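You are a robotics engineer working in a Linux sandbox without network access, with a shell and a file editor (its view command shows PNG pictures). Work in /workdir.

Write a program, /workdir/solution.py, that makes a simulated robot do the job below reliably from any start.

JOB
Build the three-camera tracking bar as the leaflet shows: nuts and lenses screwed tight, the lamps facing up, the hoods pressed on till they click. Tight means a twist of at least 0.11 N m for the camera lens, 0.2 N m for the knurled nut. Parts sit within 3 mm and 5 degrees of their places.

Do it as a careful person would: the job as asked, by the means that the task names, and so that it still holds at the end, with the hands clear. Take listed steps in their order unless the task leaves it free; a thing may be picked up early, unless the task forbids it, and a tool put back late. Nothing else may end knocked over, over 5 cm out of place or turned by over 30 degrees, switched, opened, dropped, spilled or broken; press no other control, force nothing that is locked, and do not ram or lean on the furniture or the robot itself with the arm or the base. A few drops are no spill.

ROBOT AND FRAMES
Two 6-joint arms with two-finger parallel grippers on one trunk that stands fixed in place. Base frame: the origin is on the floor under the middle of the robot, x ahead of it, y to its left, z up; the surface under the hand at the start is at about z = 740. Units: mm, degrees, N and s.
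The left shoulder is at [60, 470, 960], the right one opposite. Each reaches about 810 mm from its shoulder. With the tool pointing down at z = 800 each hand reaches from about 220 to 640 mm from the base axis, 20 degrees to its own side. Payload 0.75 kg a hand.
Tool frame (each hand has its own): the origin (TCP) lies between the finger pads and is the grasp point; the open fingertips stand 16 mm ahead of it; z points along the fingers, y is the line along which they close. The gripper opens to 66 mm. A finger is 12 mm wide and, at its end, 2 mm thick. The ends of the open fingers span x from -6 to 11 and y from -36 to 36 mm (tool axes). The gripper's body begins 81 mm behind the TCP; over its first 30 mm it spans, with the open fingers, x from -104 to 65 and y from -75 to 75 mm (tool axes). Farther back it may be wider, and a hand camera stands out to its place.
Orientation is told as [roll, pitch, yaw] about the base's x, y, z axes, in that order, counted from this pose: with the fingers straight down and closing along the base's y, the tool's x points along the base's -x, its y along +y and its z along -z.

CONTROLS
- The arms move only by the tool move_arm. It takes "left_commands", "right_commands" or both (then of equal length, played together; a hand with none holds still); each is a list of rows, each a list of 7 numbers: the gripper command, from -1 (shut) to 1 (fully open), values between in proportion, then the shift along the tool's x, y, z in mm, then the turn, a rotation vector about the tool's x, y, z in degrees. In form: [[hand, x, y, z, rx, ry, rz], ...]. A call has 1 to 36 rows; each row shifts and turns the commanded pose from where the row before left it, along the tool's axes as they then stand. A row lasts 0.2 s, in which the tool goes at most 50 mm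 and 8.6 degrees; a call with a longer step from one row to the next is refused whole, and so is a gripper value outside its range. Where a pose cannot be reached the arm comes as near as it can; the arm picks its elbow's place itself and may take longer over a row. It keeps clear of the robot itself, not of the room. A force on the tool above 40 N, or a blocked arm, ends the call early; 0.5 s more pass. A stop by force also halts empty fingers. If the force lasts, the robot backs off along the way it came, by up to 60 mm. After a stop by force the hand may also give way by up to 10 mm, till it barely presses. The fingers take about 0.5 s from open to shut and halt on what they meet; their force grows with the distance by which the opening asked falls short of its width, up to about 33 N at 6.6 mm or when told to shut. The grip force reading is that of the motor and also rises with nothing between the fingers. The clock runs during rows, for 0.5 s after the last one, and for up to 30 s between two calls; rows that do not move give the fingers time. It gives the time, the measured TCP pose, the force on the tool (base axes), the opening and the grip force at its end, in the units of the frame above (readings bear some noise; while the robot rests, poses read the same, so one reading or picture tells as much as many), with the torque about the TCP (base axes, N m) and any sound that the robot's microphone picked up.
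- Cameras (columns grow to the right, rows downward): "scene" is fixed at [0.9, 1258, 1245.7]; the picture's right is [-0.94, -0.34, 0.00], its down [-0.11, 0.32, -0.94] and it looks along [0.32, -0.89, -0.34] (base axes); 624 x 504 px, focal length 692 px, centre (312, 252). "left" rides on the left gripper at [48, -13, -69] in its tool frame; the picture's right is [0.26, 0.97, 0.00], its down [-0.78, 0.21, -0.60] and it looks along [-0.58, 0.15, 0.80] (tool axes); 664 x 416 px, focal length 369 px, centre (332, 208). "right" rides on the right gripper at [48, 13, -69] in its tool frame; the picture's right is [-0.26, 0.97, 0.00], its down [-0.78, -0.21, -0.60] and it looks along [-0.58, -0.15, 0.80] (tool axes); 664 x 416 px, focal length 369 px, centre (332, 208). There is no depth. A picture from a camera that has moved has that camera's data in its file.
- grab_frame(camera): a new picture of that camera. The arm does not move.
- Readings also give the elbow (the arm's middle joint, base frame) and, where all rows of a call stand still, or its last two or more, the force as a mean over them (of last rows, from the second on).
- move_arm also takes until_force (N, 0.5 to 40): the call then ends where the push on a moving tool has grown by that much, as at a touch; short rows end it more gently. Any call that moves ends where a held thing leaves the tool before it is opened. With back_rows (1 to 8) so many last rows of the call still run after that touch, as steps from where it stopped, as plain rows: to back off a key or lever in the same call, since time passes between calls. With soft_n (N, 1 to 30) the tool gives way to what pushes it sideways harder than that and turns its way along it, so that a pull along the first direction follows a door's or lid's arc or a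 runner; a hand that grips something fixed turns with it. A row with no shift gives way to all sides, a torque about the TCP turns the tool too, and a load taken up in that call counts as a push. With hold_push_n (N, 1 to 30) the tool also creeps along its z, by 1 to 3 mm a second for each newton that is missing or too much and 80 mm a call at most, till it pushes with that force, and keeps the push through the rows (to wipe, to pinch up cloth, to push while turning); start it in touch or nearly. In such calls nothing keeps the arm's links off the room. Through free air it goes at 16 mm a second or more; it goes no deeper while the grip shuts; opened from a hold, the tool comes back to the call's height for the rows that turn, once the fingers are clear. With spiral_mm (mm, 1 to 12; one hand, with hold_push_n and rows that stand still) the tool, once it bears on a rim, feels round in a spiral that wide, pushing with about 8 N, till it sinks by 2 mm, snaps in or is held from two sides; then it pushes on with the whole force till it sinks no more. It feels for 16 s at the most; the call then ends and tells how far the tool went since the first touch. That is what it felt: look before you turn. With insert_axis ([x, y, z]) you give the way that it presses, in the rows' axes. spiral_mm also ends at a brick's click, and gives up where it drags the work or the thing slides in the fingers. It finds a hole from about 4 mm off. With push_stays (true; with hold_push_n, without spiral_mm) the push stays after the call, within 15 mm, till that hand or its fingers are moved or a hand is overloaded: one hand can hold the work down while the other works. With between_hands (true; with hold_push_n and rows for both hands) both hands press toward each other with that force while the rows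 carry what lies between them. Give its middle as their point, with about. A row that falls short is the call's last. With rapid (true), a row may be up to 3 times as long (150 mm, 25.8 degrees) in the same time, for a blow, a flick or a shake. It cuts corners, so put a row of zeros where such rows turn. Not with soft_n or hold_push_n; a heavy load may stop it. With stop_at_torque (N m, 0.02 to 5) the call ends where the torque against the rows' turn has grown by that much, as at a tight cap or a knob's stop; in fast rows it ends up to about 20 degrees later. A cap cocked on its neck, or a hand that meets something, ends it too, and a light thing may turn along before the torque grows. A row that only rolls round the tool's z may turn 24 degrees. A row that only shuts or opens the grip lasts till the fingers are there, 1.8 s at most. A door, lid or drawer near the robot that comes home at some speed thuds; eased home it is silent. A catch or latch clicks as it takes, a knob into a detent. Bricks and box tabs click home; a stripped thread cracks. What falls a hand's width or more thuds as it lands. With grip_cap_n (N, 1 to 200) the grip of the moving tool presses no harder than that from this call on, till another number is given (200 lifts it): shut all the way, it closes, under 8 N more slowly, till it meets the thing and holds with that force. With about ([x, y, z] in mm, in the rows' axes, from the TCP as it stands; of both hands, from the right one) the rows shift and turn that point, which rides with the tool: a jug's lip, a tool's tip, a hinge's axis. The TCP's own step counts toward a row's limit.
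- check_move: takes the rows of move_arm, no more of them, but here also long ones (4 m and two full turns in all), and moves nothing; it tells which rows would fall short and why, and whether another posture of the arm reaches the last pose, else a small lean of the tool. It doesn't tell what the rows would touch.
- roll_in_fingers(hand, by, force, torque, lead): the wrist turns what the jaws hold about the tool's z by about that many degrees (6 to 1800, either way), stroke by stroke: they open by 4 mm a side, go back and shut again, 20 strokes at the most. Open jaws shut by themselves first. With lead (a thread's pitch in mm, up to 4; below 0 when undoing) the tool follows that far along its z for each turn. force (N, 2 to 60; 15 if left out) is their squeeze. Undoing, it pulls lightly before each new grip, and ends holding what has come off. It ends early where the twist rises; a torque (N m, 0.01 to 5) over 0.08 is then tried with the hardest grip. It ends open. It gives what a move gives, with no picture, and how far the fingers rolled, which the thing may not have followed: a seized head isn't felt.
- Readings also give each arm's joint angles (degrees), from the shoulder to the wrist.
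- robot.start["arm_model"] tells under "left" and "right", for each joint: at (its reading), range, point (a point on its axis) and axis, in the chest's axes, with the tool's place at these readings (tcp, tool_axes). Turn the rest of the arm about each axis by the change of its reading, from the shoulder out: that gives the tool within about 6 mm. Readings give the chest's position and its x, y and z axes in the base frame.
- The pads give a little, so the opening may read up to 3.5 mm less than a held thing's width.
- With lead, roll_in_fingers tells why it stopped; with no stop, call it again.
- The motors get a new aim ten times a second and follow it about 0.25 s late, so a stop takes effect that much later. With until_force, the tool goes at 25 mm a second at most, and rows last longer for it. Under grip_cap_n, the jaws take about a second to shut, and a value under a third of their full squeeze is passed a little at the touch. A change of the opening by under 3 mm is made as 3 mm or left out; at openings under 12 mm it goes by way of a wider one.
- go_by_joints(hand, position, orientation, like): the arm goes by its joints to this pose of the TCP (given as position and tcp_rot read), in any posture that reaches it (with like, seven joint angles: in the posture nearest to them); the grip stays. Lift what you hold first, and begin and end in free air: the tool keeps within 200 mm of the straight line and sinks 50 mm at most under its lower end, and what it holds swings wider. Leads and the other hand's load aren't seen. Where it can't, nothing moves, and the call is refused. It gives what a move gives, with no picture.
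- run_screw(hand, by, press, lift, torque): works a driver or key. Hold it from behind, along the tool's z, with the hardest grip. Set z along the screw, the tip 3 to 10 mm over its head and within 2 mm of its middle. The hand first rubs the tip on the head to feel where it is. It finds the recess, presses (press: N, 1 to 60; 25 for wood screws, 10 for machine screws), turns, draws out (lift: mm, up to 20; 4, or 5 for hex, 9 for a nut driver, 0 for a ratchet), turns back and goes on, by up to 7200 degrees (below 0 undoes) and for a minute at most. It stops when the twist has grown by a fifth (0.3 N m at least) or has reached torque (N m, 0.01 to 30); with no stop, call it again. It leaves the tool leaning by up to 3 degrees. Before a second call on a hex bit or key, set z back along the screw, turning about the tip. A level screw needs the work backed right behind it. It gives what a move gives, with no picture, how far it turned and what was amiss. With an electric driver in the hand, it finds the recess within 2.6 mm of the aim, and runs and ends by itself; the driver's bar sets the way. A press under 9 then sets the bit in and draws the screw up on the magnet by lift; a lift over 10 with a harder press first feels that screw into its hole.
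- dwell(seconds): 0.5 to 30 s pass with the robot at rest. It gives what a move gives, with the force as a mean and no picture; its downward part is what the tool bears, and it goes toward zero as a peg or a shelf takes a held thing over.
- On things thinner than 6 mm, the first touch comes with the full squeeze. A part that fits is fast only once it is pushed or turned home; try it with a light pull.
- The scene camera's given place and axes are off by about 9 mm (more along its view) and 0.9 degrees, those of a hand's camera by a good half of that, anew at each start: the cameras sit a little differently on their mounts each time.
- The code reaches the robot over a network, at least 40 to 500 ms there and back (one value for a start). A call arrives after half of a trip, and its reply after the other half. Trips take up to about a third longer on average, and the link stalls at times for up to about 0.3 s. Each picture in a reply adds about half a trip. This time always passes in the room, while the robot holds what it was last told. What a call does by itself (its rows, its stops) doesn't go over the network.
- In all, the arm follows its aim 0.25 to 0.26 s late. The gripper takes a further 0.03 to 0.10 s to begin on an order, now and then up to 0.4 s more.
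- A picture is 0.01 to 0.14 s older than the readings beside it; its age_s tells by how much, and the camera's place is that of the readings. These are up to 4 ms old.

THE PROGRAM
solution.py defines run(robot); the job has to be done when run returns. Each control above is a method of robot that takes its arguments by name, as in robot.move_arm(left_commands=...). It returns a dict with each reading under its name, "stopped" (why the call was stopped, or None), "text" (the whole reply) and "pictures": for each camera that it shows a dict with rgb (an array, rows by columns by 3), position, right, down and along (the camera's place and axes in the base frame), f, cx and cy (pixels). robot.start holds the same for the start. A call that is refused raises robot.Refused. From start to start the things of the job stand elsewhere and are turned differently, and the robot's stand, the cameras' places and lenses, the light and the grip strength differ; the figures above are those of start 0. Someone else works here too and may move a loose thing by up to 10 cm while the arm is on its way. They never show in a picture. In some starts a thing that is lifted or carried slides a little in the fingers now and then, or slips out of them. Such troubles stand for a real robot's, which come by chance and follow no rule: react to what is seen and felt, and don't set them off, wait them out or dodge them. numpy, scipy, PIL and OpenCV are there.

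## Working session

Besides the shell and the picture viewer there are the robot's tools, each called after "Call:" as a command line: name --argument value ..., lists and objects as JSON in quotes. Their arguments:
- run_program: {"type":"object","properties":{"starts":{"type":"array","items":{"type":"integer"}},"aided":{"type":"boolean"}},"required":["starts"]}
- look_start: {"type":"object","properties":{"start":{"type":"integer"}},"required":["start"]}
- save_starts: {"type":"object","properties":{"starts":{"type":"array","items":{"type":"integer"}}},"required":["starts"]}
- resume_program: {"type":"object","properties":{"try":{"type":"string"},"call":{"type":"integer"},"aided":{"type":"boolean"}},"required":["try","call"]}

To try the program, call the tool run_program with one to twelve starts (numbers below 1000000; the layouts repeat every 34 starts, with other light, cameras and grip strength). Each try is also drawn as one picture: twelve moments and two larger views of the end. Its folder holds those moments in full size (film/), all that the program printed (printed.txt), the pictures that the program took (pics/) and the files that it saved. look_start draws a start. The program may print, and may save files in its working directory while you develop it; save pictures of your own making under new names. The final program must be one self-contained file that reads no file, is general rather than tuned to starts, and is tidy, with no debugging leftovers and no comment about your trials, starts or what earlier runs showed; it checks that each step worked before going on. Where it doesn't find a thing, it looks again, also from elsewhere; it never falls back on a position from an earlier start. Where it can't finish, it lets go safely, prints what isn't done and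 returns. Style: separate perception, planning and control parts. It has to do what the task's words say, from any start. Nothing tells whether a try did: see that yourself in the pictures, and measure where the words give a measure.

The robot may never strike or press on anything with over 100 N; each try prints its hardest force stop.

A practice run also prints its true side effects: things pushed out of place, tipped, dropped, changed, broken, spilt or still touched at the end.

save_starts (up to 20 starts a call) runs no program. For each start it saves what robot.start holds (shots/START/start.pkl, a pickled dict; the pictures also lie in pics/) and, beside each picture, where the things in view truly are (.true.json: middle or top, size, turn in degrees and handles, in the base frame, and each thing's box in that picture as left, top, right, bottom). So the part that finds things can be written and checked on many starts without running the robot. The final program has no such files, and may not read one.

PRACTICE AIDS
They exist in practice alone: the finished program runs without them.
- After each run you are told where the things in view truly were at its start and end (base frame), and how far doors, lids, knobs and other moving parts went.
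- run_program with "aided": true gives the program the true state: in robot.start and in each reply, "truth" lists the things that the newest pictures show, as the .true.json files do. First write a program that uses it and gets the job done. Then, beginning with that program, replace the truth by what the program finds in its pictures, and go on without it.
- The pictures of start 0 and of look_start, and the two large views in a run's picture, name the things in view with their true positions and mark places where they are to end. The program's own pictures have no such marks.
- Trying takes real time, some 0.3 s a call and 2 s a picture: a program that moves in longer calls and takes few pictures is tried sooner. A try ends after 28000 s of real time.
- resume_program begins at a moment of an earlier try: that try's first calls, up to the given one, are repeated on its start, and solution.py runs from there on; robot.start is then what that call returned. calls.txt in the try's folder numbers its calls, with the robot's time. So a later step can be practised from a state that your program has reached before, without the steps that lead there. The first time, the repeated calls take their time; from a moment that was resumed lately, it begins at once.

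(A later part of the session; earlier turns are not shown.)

```bash
cd /workdir && cat src/g_plan.py
```

```text
from f_world import *
# ======================================================================================
# Planning: the leaflet's steps
# ======================================================================================


class Slot:
    """The place of one part on the bar.

    Heights are those of the part's foot over the chassis's: at approach it is clear of everything, at
    entry it meets its counterpart, at landing it rests under a light push, and at seat it is home.
    A part that has to be screwed or pressed home is gripped for it with the TCP at the height grip.
    A threaded one takes so many turns and needs that twist.
    """

    def __init__(self, kind, x, approach, entry, landing, seat, grip=None, turns=0.0, twist=0.0):
        self.kind, self.x, self.grip, self.turns, self.twist = kind, x, grip, turns, twist
        self.approach, self.entry, self.landing, self.seat = approach, entry, landing, seat
        self.begun = False           # whether a part may be partly screwed on

    def pose(self, bar, height=0.0):
        return bar.pose @ shift(self.x, 0, height)

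    def tool(self, bar, held, rotation, height):
        """The tool's pose, turned about as given, that has the held part over the slot at this height."""
        goal, period = self.pose(bar, height), self.kind.period
        part = goal[:3, :3].T @ rotation @ held[:3, :3]
        part = turn_between(part[:, 2], Z) @ part
        if period:
            part = turn_about(Z, round(heading(part[:, 0]) / period) * period)
        return goal @ frame(part) @ inverse(held)

    def height_of(self, bar, part):
        return (inverse(self.pose(bar)) @ part.pose)[2, 3]

    def holds(self, bar, part):
        """Whether the part has gone in as far as a push takes it."""
        pose, period = inverse(self.pose(bar)) @ part.pose, self.kind.period
        askew = max(angle_between(pose[:3, 2], Z), abs(wrap(heading(pose[:3, 0]), period)) if period else 0)
        aside, high = np.linalg.norm(pose[:2, 3]), pose[2, 3] - self.landing
        if part.kind is not self.kind:
            return False
        if self.begun:
            return aside < 8 and askew < 20
        return aside < 2.8 and askew < (1.2 if part.kind.long else 5) and high < (4.5 if self.kind is NUT else 2.8)


def leaflet():
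    """The slots of each step, in the order of building."""
    return [[Slot(CAMERA, x, 40, 19.7, 11, 11) for x in STATIONS],
            [Slot(COVER, 0, 78, 30, 11, 11)],
            [Slot(NUT, x, 80, 60, 51, 44, grip=67, turns=6.5, twist=0.2) for x in STUDS],
            [Slot(LENS, x, 68, 48, 44, 41, grip=69, turns=3.2, twist=0.11) for x in STATIONS],
            [Slot(RING, x, 95, 75, 45, 44) for x in STATIONS],
            [Slot(HOOD, x, 92, 54, 46, 44, grip=75) for x in STATIONS]]


# ======================================================================================
# Planning: grasps, places, routes and views
# ======================================================================================

FULL_OPENING = 66.0
MAX_STRETCH = 585.0                  # of the arm, from shoulder to wrist
BACK, BACK_SLOPE = 690.0, 0.4        # the leaflet and its carton stand behind this, leaning back
FRONT = 362.0                        # from here on, if not before, the table bears a part
UPRIGHT_SPAN = 581.0                 # how far from the shoulder the hand can stand upright over the bar
LEANS = (0, 10, 20, 30, 40, 50)
RIGHTING_LEANS = ((-30, 45), (-40, 45), (-20, 45), (45, -30), (45, -40), (45, -20))

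# What the long things are dragged by: measures for the fingers, and the pose at the +x end.
POCKET = Kind("pocket", 0, None, None, 41.7, 19.7, 12.5, period=180), frame(turn_about(Z, 90), (160, 0, 0))
WEB = Kind("web", 0, None, None, 30.5, 42, 24, period=180), frame(turn_about(Z, 90), (190, 0, 0))
COVER_END = Kind("cover end", 0, None, None, 57.8, 44, 24, period=180), shift(x=190)


def finger_spheres(opening):
    """Spheres (x, y, z, radius) in the tool frame that stand for the fingers."""
    tips, roots = FINGER_HULLS[0].reshape(2, 4, 3)
    rings = [tips + part * (roots - tips) for part in (0, 0.1, 0.2, 0.35, 0.5, 0.7, 1)]
    points = np.vstack(rings + [(ring + np.roll(ring, 1, 0))[1::2] / 2 for ring in rings] + [FINGER_HULLS[1]])
    points = np.vstack([(points + opening / 2 * Y) * (1, side, 1) for side in (-1, 1)])
    return np.c_[points, np.zeros(len(points))]


def hand_spheres(arm, opening):
    body = itertools.product(np.linspace(-96, 57, 9), np.linspace(-67, 67, 8), (-89, -125), (12,))
    camera = np.r_[carry(arm.calibration.mount, -8 * Z), 20]
    return np.vstack([finger_spheres(opening), list(body), camera, (0, 0, -170, 60), (0, 0, -230, 60)])


def part_spheres(part, held):
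    points = part.shape.points[::2]
    return np.c_[carry(held, points), np.zeros(len(points))]


def view_pose(arm, target, distance, yaw, lean):
    """The tool's pose from which the hand camera sees the target between the fingers."""
    rotation = hand_axes(yaw, lean)
    way = rotation @ unit((-0.33, 0.08 * arm.sign, 0.94))
    return frame(rotation, target - distance * way - rotation @ arm.calibration.mount[:3, 3])


def rest_pose(arm):
    return frame(hand_axes(0), (330, 450 * arm.sign, 930))


def bearing(arm, place):
    return heading(place - arm.chain.shoulder)


def span(arm, places):
    return np.linalg.norm(places[..., :2] - arm.chain.shoulder[:2], axis=-1)


def strain(arm, tool):
    """A cost for poses near the end of the arm's reach, or with the wrist turned far round."""
    away = abs(wrap(heading(tool[:3, 1]) - 90 - bearing(arm, tool[:3, 3])))
    return 0.5 * max(0.0, arm.chain.stretch(tool) - 555) + 0.05 * away


class Grasp:
    """A way to take a thing by a handle (a small part is its own). held is the thing's pose in the tool frame.

    With twist, the fingers meet it askew by that angle, which is good enough for dragging it.
    """

    def __init__(self, arm, thing, handle, yaw, lean, twist=0.0):
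        self.arm, self.thing, self.lean, self.twist, self.width = arm, thing, lean, twist, handle.kind.width
        self.opening = FULL_OPENING if twist else min(FULL_OPENING, self.width + 15)
        rotation, kind = hand_axes(yaw + twist, lean), handle.kind
        height = kind.width if handle.lying else kind.height
        tip = max(3.5, height / 2 - 10) if handle.lying else kind.tip
        position = handle.middle - rotation @ (3.5, 0, 17.2 - min(9, (height - tip) / 2))
        position[2] = handle.middle[2] - height / 2 + tip - (FINGER_HULLS[0][:2] @ rotation.T)[:, 2].min()
        self.origin, self.planned = thing.at(thing.levelled()), frame(rotation, position)
        self.held = inverse(self.planned) @ self.origin.pose
        self.cost = 0.6 * abs(lean) + 2 * abs(twist) + strain(arm, self.planned)

    def tool(self):
        """The tool's pose for the thing as last seen."""
        return self.thing.levelled() @ inverse(self.held)

    def held_from(self, tool):
        """The thing's pose in the tool frame once the fingers have closed on it at this pose."""
        return shift(y=(inverse(self.tool()) @ tool)[1, 3]) @ inverse(tool) @ self.thing.levelled()


class Move:
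    """A grasp, and the tool's pose at the end: the thing is carried there, perhaps into a slot, or dragged."""

    def __init__(self, grasp, tool, slot=None, drags=False):
        self.grasp, self.tool, self.slot, self.drags = grasp, tool, slot, drags


def resting_tool(part, held, rotation, spot):
    """The tool's pose, turned as given, at which the held part touches the table over the spot."""
    pose = frame(rotation) @ held
    lowest = min(carry(pose, body.corners())[:, 2].min() for body, _ in part.shape.solids)
    middle = part.at(pose).middle
    return frame(rotation, (spot[0] - middle[0], spot[1] - middle[1], TABLE - min(lowest, pose[2, 3])))


class Planner:
    """Chooses how to take things, where to put them, and the ways between. It moves nothing."""

    def __init__(self, world, arms):
        self.world, self.arms = world, arms
        self.views, self.failed = [], []

    # Room and reach

    @property
    def front(self):
        return min(FRONT, self.world.nearest_x)

    def room(self, tool, spheres, but=None, back=BACK):
        """The least gap between the spheres and everything around. Finger tips may come near the table."""
        points, radii = carry(tool, spheres[:, :3]), spheres[:, 3]
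        heights, back = points[:, 2] - TABLE, max(back, tool[0, 3] + 35)
        gaps = [heights + 8 * (radii == 0), (back + BACK_SLOPE * heights - points[:, 0]) * 0.93]
        gaps += [thing.distance(points) for thing in self.world.things
                 if (but is None or thing is not but.original) and thing.distance(tool[None, :3, 3])[0] < 260]
        return (np.min(gaps, axis=0) - radii).min()

    def possible(self, arm, tool, spheres, but=None, margin=4.0):
        return (arm.chain.stretch(tool) <= MAX_STRETCH and self.room(tool, spheres, but) >= margin
                and arm.posture(tool) is not None)

    def lifted(self, arm, tool, spheres, height):
        """The pose above this one that has all spheres that high, drawn in if the arm is too short for it."""
        lowest = (carry(tool, spheres[:, :3])[:, 2] - spheres[:, 3]).min()
        tool = moved(tool, max(0.0, TABLE + height - lowest) * Z)
        return moved(tool, -max(0.0, arm.chain.stretch(tool) - MAX_STRETCH - 10) * level(bearing(arm, tool[:3, 3])))

    def route(self, arm, goal, joints, spheres, but=None):
        """The lowest free way to a goal, as postures: over the start, perhaps a detour, and over the goal."""
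        options, back = [], max(arm.pose[0, 3], goal[0, 3]) + 35
        for detour in ([], [arm.posture(rest_pose(arm))]):
            for height in (100, 130) if self.world.missing() else (50, 75, 100, 130):
                postures = [arm.joints_for(self.lifted(arm, arm.pose, spheres, height), arm.joints), *detour,
                            arm.joints_for(self.lifted(arm, goal, spheres, height), joints)]
                room = np.inf
                for a, b in zip(postures, postures[1:]):
                    weighted = np.abs(b - a) @ (600, 600, 400, 250, 250, 130)
                    for posture in np.linspace(a, b, 2 + int(weighted / 25)):
                        tool = arm.calibration.tool(posture)
                        lowest = carry(tool, spheres[:, :3])[:, 2].min() - TABLE
                        room = min(room, lowest, self.room(tool, spheres, but, max(BACK, back)))
                if room > 17:
                    return postures
                options.append((room, postures))
        return max(options, key=lambda option: option[0])[1]

    # Grasps

    def grasps(self, part, leans=LEANS, twists=(0,), arms=None, facing=None):
        """The best free grasp for each arm and lean, cheapest first."""
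        if part.lying:
            yaws = heading(part.pose[:3, 2]) + np.array([0, 180])
        else:
            yaws = heading(part.pose[:3, 0]) + np.arange(0, 360, part.kind.period or 15)
            twists = twists if part.kind.period == 90 else (0,)
        found = []
        for arm, lean in itertools.product(arms or self.arms, leans):
            if span(arm, part.middle) < MAX_STRETCH + 10 + WRIST_TO_TCP * np.sin(np.radians(abs(lean))):
                found += self.first_free([Grasp(arm, part, part, yaw, lean, twist) for twist in twists
                                          for yaw in (yaws if facing is None else [facing(lean)])])
        return sorted(found, key=lambda grasp: grasp.cost)

    def doubt(self, grasp):
        """A cost for grasps like those that have failed lately."""
        return 30 * sum(old.arm is grasp.arm and old.thing.kind is grasp.thing.kind
                        and np.abs(step_of(inverse(old.planned) @ grasp.planned) / np.repeat([60, 0.16], 3)).max() < 1
                        for old in self.failed)

    def first_free(self, grasps):
        for grasp in grasps:
            grasp.cost += self.doubt(grasp)
        for margin in (9.0, 4.0):
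            for grasp in sorted(grasps, key=lambda grasp: grasp.cost):
                if self.possible(grasp.arm, grasp.planned, hand_spheres(grasp.arm, grasp.opening), grasp.thing, margin):
                    grasp.cost += 3 * (9 - margin)
                    return [grasp]
        return []

    # Moves of one part

    def fitting(self, part, slot):
        """Takes an upright part straight to its slot."""
        bar = self.world.bar
        if part.tilt > 45:
            return None
        for grasp in self.grasps(part, (20, 30) if part.kind.long else LEANS[:3]):
            arm, spheres = grasp.arm, hand_spheres(grasp.arm, grasp.opening)
            yaws = [-90 * arm.sign] if part.kind.long else range(-180, 180, part.kind.period or 15)
            tools = [slot.tool(bar, grasp.held, hand_axes(yaw, grasp.lean), slot.landing) for yaw in yaws]
            for tool in sorted(tools, key=lambda tool: strain(arm, tool) + 0.1 * abs(wrap(heading(tool[:3, 1]) - 90))):
                if (self.possible(arm, tool, spheres[spheres[:, 2] < 8], part, 3.0)
                        and arm.chain.stretch(moved(tool, (slot.approach - slot.landing) * Z)) < MAX_STRETCH + 10):
                    return Move(grasp, tool, slot)
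        return None

    def righting_ways(self, part):
        """To stand a lying part up, the hand leans one way to take it and the other way to set it down."""
        top, ways = heading(part.pose[:3, 2]), []
        for before, after in RIGHTING_LEANS if part.lying else ():
            for grasp in self.grasps(part, (before,), facing=lambda lean: top + 180 * (lean > 0)):
                grasp.cost += 2.0 * abs(75 - abs(after - before)) - 0.6 * abs(before) + 20 * (before > 0)
                ways.append((grasp, after))
        return ways

    def moving(self, part, server, **wishes):
        """Sets a part down elsewhere: upright if that can be done, else resting as it does now."""
        return (self.best_move(part, self.righting_ways(part), server, **wishes)
                or self.best_move(part, [(grasp, grasp.lean) for grasp in self.grasps(part)], server, **wishes)
                or self.pulling(part))

    def pulling(self, part):
        """Drags a part that can't be taken squarely a little way toward the arm."""
        for grasp in self.grasps(part, twists=(-40, -28, -15, 15, 28, 40)):
            for length, away in itertools.product((60, 40, 25), (0, 30, -30, 60, -60)):
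                goal = moved(grasp.origin.pose, -length * level(bearing(grasp.arm, part.middle) + away))
                if self.can_drag(grasp, goal) and all(self.is_free(twin, 6) for twin in self.sweep(part, goal)[1:]):
                    return Move(grasp, goal @ inverse(grasp.held), drags=True)
        return None

    def best_move(self, part, ways, server, then=None, keep_off=(), aside=False):
        """The cheapest of the ways (a grasp and the lean at the end) to a free spot that suits the arm server.

        then tells whether the part would stand well there; aside prefers spots away from the middle.
        """
        spots = np.array([(x, y, TABLE + 8) for x in np.arange(self.front, 620, 15)
                          for y in range(-460, 461, 20)])
        others = [thing for thing in self.world.things if thing is not part.original] + list(keep_off)
        gaps = np.min([thing.distance(spots) for thing in others], axis=0) - part.radius
        reach = span(server, spots)
        ways_gone = np.linalg.norm(spots - part.middle, axis=1)
        costs = (1.2 * np.maximum(0, 45 - gaps) + 0.6 * np.maximum(0, reach - 550) + 0.3 * np.maximum(0, 330 - reach)
                 + 0.04 * ways_gone
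                 + 0.3 * aside * np.maximum(0, 320 - np.abs(spots[:, 1])))
        options = []
        for grasp, lean in ways:
            near = span(grasp.arm, spots) < MAX_STRETCH - 5 + WRIST_TO_TCP * np.sin(np.radians(abs(lean)))
            cost = costs + grasp.cost + 0.4 * np.maximum(0, span(grasp.arm, spots) - 3.3 * abs(lean) - 555)
            options += [(cost[i], grasp, lean, spots[i]) for i in np.flatnonzero(near & (gaps > 8) & (ways_gone > 60 * aside))]
        fallback = None
        for _, grasp, lean, spot in sorted(options, key=lambda option: option[0])[:120]:
            for tool in itertools.islice(self.set_downs(grasp, lean, spot), 9 if part.lying else 2):
                result = part.at(part.at(tool @ grasp.held).levelled())
                if self.righting_ways(result) if result.lying else then is None or then(result):
                    return Move(grasp, tool)
                if fallback is None and (result.lying != part.lying or np.linalg.norm(spot - part.middle) > 60):
                    fallback = Move(grasp, tool)
        return fallback

    def set_downs(self, grasp, lean, spot):
        arm, spheres = grasp.arm, hand_spheres(grasp.arm, grasp.opening)
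        tools = [resting_tool(grasp.thing, grasp.held, hand_axes(yaw, lean), spot) for yaw in range(0, 360, 20)]
        for tool in sorted(tools, key=lambda tool: strain(arm, tool)):
            if self.possible(arm, tool, spheres, grasp.thing, 8.0):
                yield tool

    def stowing(self, grasp, held):
        """The tool's pose that puts a held part back down, as near as may be to where it came from."""
        part, origin = grasp.thing, grasp.origin
        spots = origin.middle + np.array([(x, y, 0) for x in range(-120, 121, 20) for y in range(-200, 201, 20)])
        spheres = hand_spheres(grasp.arm, grasp.opening)
        for spot in sorted(spots, key=lambda spot: np.linalg.norm(spot - origin.middle)):
            tool = resting_tool(part, held, origin.pose[:3, :3] @ grasp.held[:3, :3].T, spot)
            if (spot[0] > self.front - 5 and self.is_free(part.at(tool @ held), 12)
                    and self.possible(grasp.arm, tool, spheres, part)):
                return tool
        return origin.pose @ inverse(held)

    def is_free(self, part, margin):
        points = carry(part.pose, part.shape.points)
        return all(thing.distance(points).min() > margin for thing in self.world.things if thing is not part.original)

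    def server(self, slot):
        """The arm that can stand upright over a slot."""
        return min(self.arms, key=lambda arm: span(arm, slot.pose(self.world.bar)[:3, 3]))

    def fetching(self, slots):
        """The next move toward filling one of the slots, the hardest first."""
        parts = self.world.loose(slots[0].kind)
        if parts[0].kind is COVER:
            return self.fitting(parts[0], slots[0]) or self.dragging(parts[0], self.cover_goal(parts[0], slots[0]))
        slot = max(slots, key=lambda slot: abs(slot.x) / 100 + min(span(self.server(slot), part.middle) for part in parts))
        parts.sort(key=lambda part: span(self.server(slot), part.middle))
        for part in parts:
            move = self.fitting(part, slot)
            if move:
                return move
        for part in parts:
            move = self.moving(part, self.server(slot), then=lambda result: self.fitting(result, slot))
            if move:
                return move
        return self.clearing(self.neighbours(parts[0]), parts[:1])

    def neighbours(self, thing):
        others = [part for part in self.world.parts if not part.kind.long and part is not thing]
        return sorted(others, key=lambda part: thing.distance(part.middle[None])[0])[:3]

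    def clearing(self, parts, keep_off):
        """A move that takes one of these parts away from those things."""
        for part in parts:
            move = self.moving(part, self.arms[0 if part.middle[1] > 0 else 1], keep_off=keep_off, aside=True)
            if move:
                return move
        return None

    # Dragging the long things

    def sweep(self, thing, goal):
        """The thing at poses along its straight way to the goal."""
        count = 2 + int(np.linalg.norm(goal[:3, 3] - thing.pose[:3, 3]) / 25)
        return [thing.at(between(thing.pose, goal, part)) for part in np.linspace(0, 1, count)]

    def in_the_way(self, thing, goal):
        sweep, found = self.sweep(thing, goal), []
        for part in self.world.parts:
            gaps = [twin.distance(np.r_[part.middle[:2], TABLE + 8][None])[0] - part.radius for twin in sweep]
            if not part.kind.long and min(gaps) < min(14, gaps[0] - 1):
                found.append(part)
        return found

    def bar_goal(self):
        """Where the bar has to go, or None if it may stay.

        One arm or the other must stand upright over each slot, and parts pass from arm to arm in front of it.
        """
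        def suits(pose, spare):
            places = carry(pose, np.outer(STATIONS + STUDS, X))
            return (np.min([span(arm, places) for arm in self.arms], axis=0).max() < UPRIGHT_SPAN - spare
                    and pose[0, 3] > self.front + 65 + spare and abs(pose[0, 0]) < 0.15)

        bar = self.world.bar
        if suits(bar.pose, 0):
            return None
        goals = [on_table(x, y, 90 * np.sign(bar.pose[1, 0])) for x in range(377, 440, 10) for y in (-120, -40, 40, 120)]
        return min((goal for goal in goals if suits(goal, 8)), key=lambda goal: self.effort(bar, goal))

    def effort(self, thing, goal):
        return np.linalg.norm(goal[:3, 3] - thing.pose[:3, 3]) + 150 * len(self.in_the_way(thing, goal))

    def cover_goal(self, cover, slot):
        """The nearest place behind the bar from which the cover can be fitted."""
        goals = [on_table(self.world.bar.pose[0, 3] + x, y, 90 * np.sign(cover.pose[1, 0]))
                 for x in range(90, 171, 20) for y in range(-240, 241, 20)]
        goals = [goal for goal in goals if min(span(arm, goal[:3, 3]) for arm in self.arms) < MAX_STRETCH + 50]
        goals.sort(key=lambda goal: self.effort(cover, goal))
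        return next((goal for goal in goals if self.fitting(cover.at(goal), slot)), goals[0])

    def can_drag(self, grasp, goal):
        spheres = hand_spheres(grasp.arm, grasp.opening)
        return all(self.possible(grasp.arm, twin.pose @ inverse(grasp.held), spheres, grasp.thing)
                   for twin in self.sweep(grasp.thing, goal))

    def dragging(self, thing, goal):
        """Clears the way of a long thing, or if it is clear, drags it all or half of the way.

        It swings round as it is dragged, so it is taken by the end that has farther to go.
        """
        blockers = self.in_the_way(thing, goal)
        kind, offset = WEB if thing.kind is COVER else COVER_END if self.world.fitted_count(COVER) else POCKET
        grasps = []
        for end, arm, facing, lean in itertools.product((0, 180), self.arms, (0, 180), LEANS):
            handle, there = (pose @ frame(turn_about(Z, end)) @ offset for pose in (thing.levelled(), goal))
            grasps.append(Grasp(arm, thing, Thing(kind, handle), heading(handle[:3, 0]) + facing, lean))
            grasps[-1].cost += self.doubt(grasps[-1]) - 3 * np.linalg.norm((there - handle)[:2, 3])
        for share in () if blockers else (1.0, 0.5):
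            end = between(thing.pose, moved(goal, (thing.pose[2, 3] - TABLE) * Z), share)
            for grasp in sorted(grasps, key=lambda grasp: grasp.cost):
                if self.can_drag(grasp, end):
                    return Move(grasp, end @ inverse(grasp.held), drags=True)
        return self.clearing(blockers or self.neighbours(thing), self.sweep(thing, goal))

    # Views

    def calibration_view(self, arm, middle, number):
        """One of a few unlike views of the chassis, leaning out as far as it takes to reach it."""
        aside, distance, yaw, lean = ((60, 380, -10, 5), (90, 230, -45, 0), (130, 200, 15, 0), (110, 300, -20, -15),
                                      (40, 400, -50, 30))[number]
        for extra in range(0, 45, 3):
            tool = view_pose(arm, middle + arm.sign * (aside + extra) * Y, distance, arm.sign * yaw, lean + extra)
            if self.possible(arm, tool, hand_spheres(arm, FULL_OPENING), margin=20):
                return tool
        return None

    def watching_view(self, arm):
        """A view of the arm's own half of the bar, out of the way of the other hand over its middle."""
        target = self.world.bar.pose[:3, 3] + (0, 90 * arm.sign, 35)
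        for yaw, lean in itertools.product((40, 25, 55), (20, 30, 10)):
            tool = view_pose(arm, target, 230, -arm.sign * yaw, lean)
            if self.possible(arm, tool, hand_spheres(arm, FULL_OPENING), margin=15):
                break
        return tool

    def list_views(self, arm, picture):
        """Lists where this arm can look from and which cells it then sees, given one of its pictures."""
        for x, y, away, lean in itertools.product((320, 430, 540, 660), (-30, 120, 270, 410, 540), (-30, 30), (-15, 5, 25)):
            target = np.array([x, arm.sign * y, TABLE + 10])
            tool = view_pose(arm, target, 300, bearing(arm, target) + away, lean)
            if tool[0, 3] < 560 and arm.chain.stretch(tool) < MAX_STRETCH and arm.posture(tool) is not None:
                self.views.append((arm, tool, self.world.in_view(picture, tool @ arm.calibration.mount)))

    def best_view(self, weights):
        """The arm and pose that show most of the cells that weigh most. A view just taken counts less."""
        def worth(view):
            arm, tool, cells = view
            way = np.linalg.norm(tool[:3, 3] - arm.pose[:3, 3])
            return weights[cells].sum() * (0.3 if way < 30 else 1 / (1 + way / 2000))
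        return max((view for view in self.views if not view[0].load), key=worth)[:2]
```

```bash
cd /workdir && cat src/e_finding.py src/f_world.py
```

```text
from b_kinematics import *
from d_parts import *
# ======================================================================================
# Perception: finding things in a picture
# ======================================================================================

GOOD_SUPPORT = 0.66


def on_table(x, y, yaw):
    return frame(turn_about(Z, yaw), (x, y, TABLE))


def blobs(mask, least=12):
    """Middle, area and mask of each connected patch."""
    count, labels, stats, middles = cv2.connectedComponentsWithStats(mask.astype(np.uint8))
    return [(middles[i], stats[i, cv2.CC_STAT_AREA], labels == i) for i in range(1, count)
            if stats[i, cv2.CC_STAT_AREA] >= least]


def outline(picture, shape, pose, margin=0):
    """The pixels that a shape covers, holes included."""
    return picture.covered([carry(pose, body.corners()) for body, _ in shape.solids], margin)


def sight(picture, shape, guess, doubt, axes=np.eye(3), slide=0.0, hidden_by=(), reaches=(8, 5, 3, 3)):
    """Fits a shape near a pose; guess and result are in the base frame, doubt is along axes, slide in mm."""
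    back, own = inverse(picture.pose), np.kron(np.eye(2), guess[:3, :3].T @ axes)
    distance = max(shape.distance(inverse(back @ guess)[None, :3, 3])[0], 60)
    reaches = [round(reach * max(1, 110 / distance)) for reach in reaches]
    fit = fit_shape(picture, shape, back @ guess, own @ doubt @ own.T, int(slide * picture.f / distance), reaches,
                    [(other, back @ pose) for other, pose in hidden_by])
    fit.pose, fit.distance = picture.pose @ fit.pose, distance
    return fit


def resting_poses(kind, place):
    for tilt in kind.rests:
        for yaw in range(0, 360, 45) if tilt == 90 else range(0, max(kind.period, 1), 30):
            yield kind.resting(place, yaw, tilt)


def find_small(picture, kind, wanted, hidden_by):
    """Fits a part of this kind to each patch of its colour among the wanted pixels."""
    for middle, area, patch in blobs(kind.colour(picture) & wanted, 40):
        place = picture.on_plane(middle, TABLE + kind.height * (0.85 if kind.colour is silver else 0.5))
        distance = np.linalg.norm(place - picture.pose[:3, 3])
        size = area * (distance / picture.f / kind.width) ** 2
        if not (over_table(place) and distance < 520 and 0.2 < size < 3.5):
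            continue
        fit = max((sight(picture, kind.shape, guess, spread((8, 8, 2), (0.4, 0.4, 25)), slide=14, hidden_by=hidden_by)
                   for guess in resting_poses(kind, place)), key=lambda fit: fit.support * min(fit.share, 0.7))
        inside = outline(picture, kind.shape, fit.pose, 2)
        around = grown(inside, 10) & ~inside & wanted
        if (fit.support > GOOD_SUPPORT and fit.share > 0.6 and inside[patch].mean() > 0.7
                and bare(picture)[around].sum() > 0.6 * around.sum()):
            yield fit


def find_long(picture, shape, colour, height, wanted, hidden_by):
    """Fits the cover or the bar to a long patch of its colour, of which one end must be in view."""
    length, fits = np.ptp(shape.points[:, 0]), []
    for _, _, patch in blobs(colour(picture) & wanted, 1500):
        points = picture.on_plane(np.argwhere(patch)[::5, ::-1], TABLE + height)
        if over_table(points).mean() < 0.8:
            continue
        middle, sides, angle = cv2.minAreaRect(np.float32(points[:, :2]))
        pose = on_table(*middle, 90 + wrap(angle + 90 * (sides[1] > sides[0]) - 90, 180))
        for end in (-1, 1) if 130 < max(sides) < length + 90 else ():
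            fits.append(sight(picture, shape, pose @ shift(x=end * (length - max(sides)) / 2),
                              spread((12, 12, 2), (0.4, 0.4, 6)), slide=20, hidden_by=hidden_by,
                              reaches=(12, 8, 5, 3, 3)))
    fits = [fit for fit in fits if fit.support > 0.82 and fit.share > 0.4]
    return max(fits, key=lambda fit: fit.support ** 3 * fit.share, default=None)


def find_chassis(picture):
    """Fits the bare chassis from pairs of its green boards; needs only a rough camera pose."""
    eye, fits = picture.pose[:3, 3], []
    boards = [picture.on_plane(middle, TABLE + 11.6)
              for middle, _, patch in blobs((picture.tints[GREEN] > 0.08) & picture.free, 40)
              if red(picture)[grown(patch, 5) & ~patch].mean() > 0.2]
    for a, b in itertools.combinations(sorted(boards, key=lambda point: point[1]), 2):
        for first, second in zip(BOARDS, BOARDS[1:]):
            scale = (second - first) / np.linalg.norm(b - a)
            if 0.8 < scale < 1.25:
                guess = frame(turn_about(Z, heading(b - a)), eye + scale * (a - eye)) @ shift(-first, 0, -11.6)
                fits.append(fit_shape(picture, CHASSIS.shape, inverse(picture.pose) @ guess,
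                                      spread(15, 5), reaches=(14, 9, 5, 3, 3)))
    fits = [fit for fit in fits if fit.support > 0.75 and fit.count > 150]
    return max(fits, key=lambda fit: fit.support ** 3 * fit.count, default=None)


def find_fingers(picture, mount, opening):
    """Fits the finger tips, which tells how the camera really sits on the hand."""
    picture = copy.copy(picture)
    picture.free = np.ones_like(picture.free)
    doubt = adjoint(mount) @ spread((4, 4, 8), 0.3) @ adjoint(mount).T
    fit = fit_shape(picture, fingers_shape(opening), inverse(mount), doubt, reaches=(60, 40, 25, 12, 6, 3, 3))
    return fit if fit.support > 0.8 else None


def misfit(fit, pose, noise):
    """How far a pose in the camera's frame is from a fit, in standard deviations."""
    covariance = np.linalg.inv(4 * fit.information + 1e-6 * np.eye(6)) + noise
    return np.linalg.solve(np.linalg.cholesky(covariance), step_of(inverse(fit.pose) @ pose))


class Calibration:
    """What an arm's readings leave out: each joint's offset and the camera's true place on the hand."""

    def __init__(self, chain, given_mount):
        self.chain, self.given_mount = chain, given_mount
        self.finger_fits, self.sightings = [], []
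        self.set(np.zeros(12))

    DOUBT = np.r_[np.radians([1.2, 0.8, 0.8, 3, 1.5, 4]), 4, 4, 8, np.radians([0.35] * 3)]

    def set(self, values):
        self.values, self.offsets, self.mount = values, values[:6], self.given_mount @ nudge(values[6:])

    def tool(self, joints):
        return self.chain.pose(joints + self.offsets)

    def misfits(self, places):
        """All misfits of this arm's pictures, with the chassis at these places."""
        found = [self.values / self.DOUBT]
        found += [misfit(fit, inverse(self.mount), spread(0.3, 0.1)) for fit in self.finger_fits]
        for joints, fit, place in self.sightings:
            lever = adjoint(inverse(self.mount @ fit.pose))
            seen = inverse(self.tool(joints) @ self.mount) @ places[place]
            found.append(misfit(fit, seen, lever @ spread(0.7, 0.25) @ lever.T))
        return np.concatenate(found)


def calibrate(calibrations):
    """Adjusts the arms' calibrations together, so that all their views of the chassis agree."""
    starts = {}
    for calibration in calibrations:
        for joints, fit, place in calibration.sightings:
            pose = calibration.tool(joints) @ calibration.mount @ fit.pose
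            starts[place] = (*pose[:2, 3], heading(pose[:3, 0]))
    scale = np.r_[np.tile(Calibration.DOUBT, len(calibrations)), np.ones(3 * len(starts))]

    def misfits(values):
        own, shared = np.split(values * scale, [12 * len(calibrations)])
        places = {place: on_table(*value) for place, value in zip(starts, shared.reshape(-1, 3))}
        for calibration, value in zip(calibrations, own.reshape(-1, 12)):
            calibration.set(value)
        return np.concatenate([calibration.misfits(places) for calibration in calibrations])

    values = np.concatenate([calibration.values for calibration in calibrations] + list(starts.values())) / scale
    return misfits(optimize.least_squares(misfits, values, loss="soft_l1", f_scale=2.0, max_nfev=20).x)
from e_finding import *
import copy
# ======================================================================================
# Perception: what is where on the table
# ======================================================================================


class Thing:
    """A part, or the bar as built so far, where it was last seen; fresh if in the newest picture."""

    def __init__(self, kind, pose, seen_from=np.inf):
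        self.kind, self.shape, self.pose, self.seen_from = kind, kind.shape, pose, seen_from
        self.original, self.fresh = self, True

    @property
    def middle(self):
        return carry(self.pose, self.kind.height / 2 * Z)

    @property
    def tilt(self):
        return angle_between(self.pose[:3, 2], Z)

    @property
    def lying(self):
        return 45 < self.tilt < 135

    @property
    def radius(self):
        """Of the patch of table that it covers."""
        return np.hypot(self.kind.width, self.kind.height if self.lying else self.kind.width * (self.kind.period > 0)) / 2

    def levelled(self):
        """Its pose, turned about its middle into the nearest way of resting."""
        axis = self.pose[:3, 2]
        rest = axis * (1, 1, 0) if self.lying else Z * np.sign(axis[2])
        return frame(turn_between(axis, rest) @ self.pose[:3, :3], self.middle) @ shift(z=-self.kind.height / 2)

    def distance(self, points):
        return self.shape.distance(carry(inverse(self.pose), points))

    def at(self, pose):
        """The same thing, imagined at another pose."""
        twin = copy.copy(self)
        twin.pose = pose
        return twin


class World:
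    """The bar, the loose parts and how well each bit of the table has been searched."""

    CELLS = np.array([(x, y, TABLE + 15) for x in range(260, 780, 20) for y in range(-620, 621, 20)])

    def __init__(self):
        self.bar = Thing(CHASSIS, None)
        self.bar.shape = chassis_shape()
        self.parts, self.fitted, self.open_slots = [], [], []
        self.unsearched = np.ones(len(self.CELLS))
        self.nearest_x = np.inf

    @property
    def things(self):
        return ([] if self.bar.pose is None else [self.bar]) + self.parts

    def loose(self, kind):
        return [part for part in self.parts if part.kind is kind]

    def fitted_count(self, kind):
        return sum(slot.kind is kind for slot in self.fitted)

    def missing(self):
        """The kinds of which not all parts are accounted for."""
        return [CHASSIS] * (self.bar.pose is None) + [kind for kind in (COVER, *SMALL_KINDS)
                                                      if len(self.loose(kind)) + self.fitted_count(kind) < kind.count]

    def fit(self, part, slot):
        """The part now belongs to the bar."""
        self.parts.remove(part)
        self.open_slots.remove(slot)
        self.fitted.append(slot)
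        self.bar.shape.include(part.shape, np.array([slot.x, 0, slot.seat]))

    def lose(self, thing):
        """The thing is not where it was; it is likeliest to be found near there."""
        self.unsearched = np.maximum(self.unsearched, 0.05 + 3 * np.exp(
            -(np.linalg.norm(self.CELLS[:, :2] - thing.middle[:2], axis=1) / 130) ** 2))
        if thing is self.bar:
            thing.pose = None
        else:
            self.parts.remove(thing.original)

    def in_front(self, picture, thing):
        """The shapes and poses of the things that may hide this one."""
        line = np.linspace(thing.middle, picture.pose[:3, 3], 20)
        return [(other.shape, other.pose) for other in self.things
                if other is not thing and (thing.kind.long or other.distance(line).min() < 40)]

    def notice(self, picture, held=None):
        """Takes in a picture: checks the things that it should show, and looks for others."""
        wanted = picture.free.copy()
        for thing in self.things:
            if thing is held or self.confirm(picture, thing):
                wanted &= ~outline(picture, thing.shape, thing.pose, 4)
        hiders = [(thing.shape, thing.pose) for thing in self.things]
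        if self.bar.pose is None:
            colour, height = (slate, 35) if self.fitted_count(COVER) else (red, 12)
            fit = find_long(picture, self.bar.shape, colour, height, wanted, hiders)
            if fit:
                self.bar.pose, self.bar.seen_from, self.bar.fresh = fit.pose, fit.distance, True
                wanted &= ~outline(picture, self.bar.shape, fit.pose, 4)
        for kind in (COVER, *SMALL_KINDS):
            if self.fitted_count(kind) == kind.count:
                continue
            hiders = [(thing.shape, thing.pose) for thing in self.things if thing.kind.long or thing is held]
            fits = ([find_long(picture, kind.shape, slate, 22, wanted, hiders)] if kind is COVER
                    else find_small(picture, kind, wanted, hiders))
            for fit in filter(None, fits):
                self.add(Thing(kind, fit.pose, fit.distance), held)
                wanted &= ~outline(picture, kind.shape, fit.pose, 4)
        self.search_slots(picture)
        self.unsearched[self.in_view(picture, picture.pose)] *= 0.2

    def add(self, new, held):
        for old in list(self.parts):
            overlap = np.linalg.norm(old.middle - new.middle) < (old.kind.width + new.kind.width) / 2.5
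            if old is not held and (overlap or old.kind is new.kind is COVER):
                self.parts.remove(old)
        self.parts.append(new)
        self.nearest_x = min(self.nearest_x, new.middle[0])

    def search_slots(self, picture):
        """Looks for missing parts in the slots that are being filled."""
        for slot in self.open_slots if self.bar.pose is not None else ():
            for height in {slot.landing, slot.seat}:
                part = Thing(slot.kind, slot.pose(self.bar, height))
                if slot.kind in self.missing() and not any(slot.holds(self.bar, other) for other in self.parts):
                    fit = self.measure(picture, part)
                    if fit and fit.support > 0.8 and self.colour_share(picture, part.at(fit.pose)) > 0.25:
                        self.add(Thing(slot.kind, fit.pose, fit.distance), None)

    def measure(self, picture, thing):
        """The best fit of a thing near where it is thought to be, or None if that isn't in view."""
        long, guess, hiders, back = thing.kind.long, thing.levelled(), self.in_front(picture, thing), inverse(picture.pose)
        edges = Edges(picture, thing.shape, back @ guess, [(shape, back @ pose) for shape, pose in hiders])
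        if (len(edges.points) < 25 if long else edges.share < 0.45) or thing.distance(picture.pose[None, :3, 3]) > 480:
            return None
        if thing is self.bar:
            guess[2, 3] = TABLE
        guesses = [(guess, 0), (guess, 12)]
        if thing.lying:
            guesses += [(guess @ frame(turn_about(Y, 180), thing.kind.height * Z), slide) for slide in (0, 12)]
        if long:
            guesses += [(guess @ shift(x=x), 0) for x in (-5, 5)]

        def merit(fit):
            return fit.support * fit.count ** 0.25 * (1 - 0.006 * np.linalg.norm(thing.at(fit.pose).middle - thing.middle))

        doubt = spread((4, 4, 2), (0.4, 0.4, 1.5 if long else 6))
        return max((sight(picture, thing.shape, guess, doubt, slide=slide, hidden_by=hiders) for guess, slide in guesses),
                   key=merit)

    def colour_share(self, picture, thing):
        """How much of the thing's place in the picture has its colour; all of it, if too little is in view."""
        pixels = outline(picture, thing.shape, thing.pose) & picture.free
        for other in self.things:
            if other is not thing.original and other.distance(np.linspace(thing.middle + 20 * Z, picture.pose[:3, 3], 20)).min() < 10:
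                pixels &= ~outline(picture, other.shape, other.pose, 3)
        return thing.kind.colour(picture)[pixels].mean() if pixels.sum() > 100 else 1.0

    def confirm(self, picture, thing):
        """Measures a thing anew if it is in view. False if the picture doesn't bear its pose out."""
        fit, thing.fresh = self.measure(picture, thing), False
        if fit is None:
            return True
        if fit.support > GOOD_SUPPORT:
            if fit.distance < max(250, thing.seen_from):
                thing.pose, thing.seen_from, thing.fresh = fit.pose, fit.distance, True
            return True
        if fit.support < 0.45 and fit.count > 100 if thing.kind.long else self.colour_share(picture, thing) < 0.12:
            self.lose(thing)
        return False

    def in_view(self, picture, camera):
        """Which cells a picture like this one shows well, taken with the camera at that pose."""
        seen = carry(inverse(camera), self.CELLS)
        distance, pixels = np.linalg.norm(seen, axis=1), picture.pixels(seen).clip(-99, 9999)
        shown = (distance < 470) & (camera[2, 3] - TABLE > 0.55 * distance)
        for step in ((20, 0), (-20, 0), (0, 20), (0, -20)):
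            shown &= picture.usable(pixels + step)
        return shown
```

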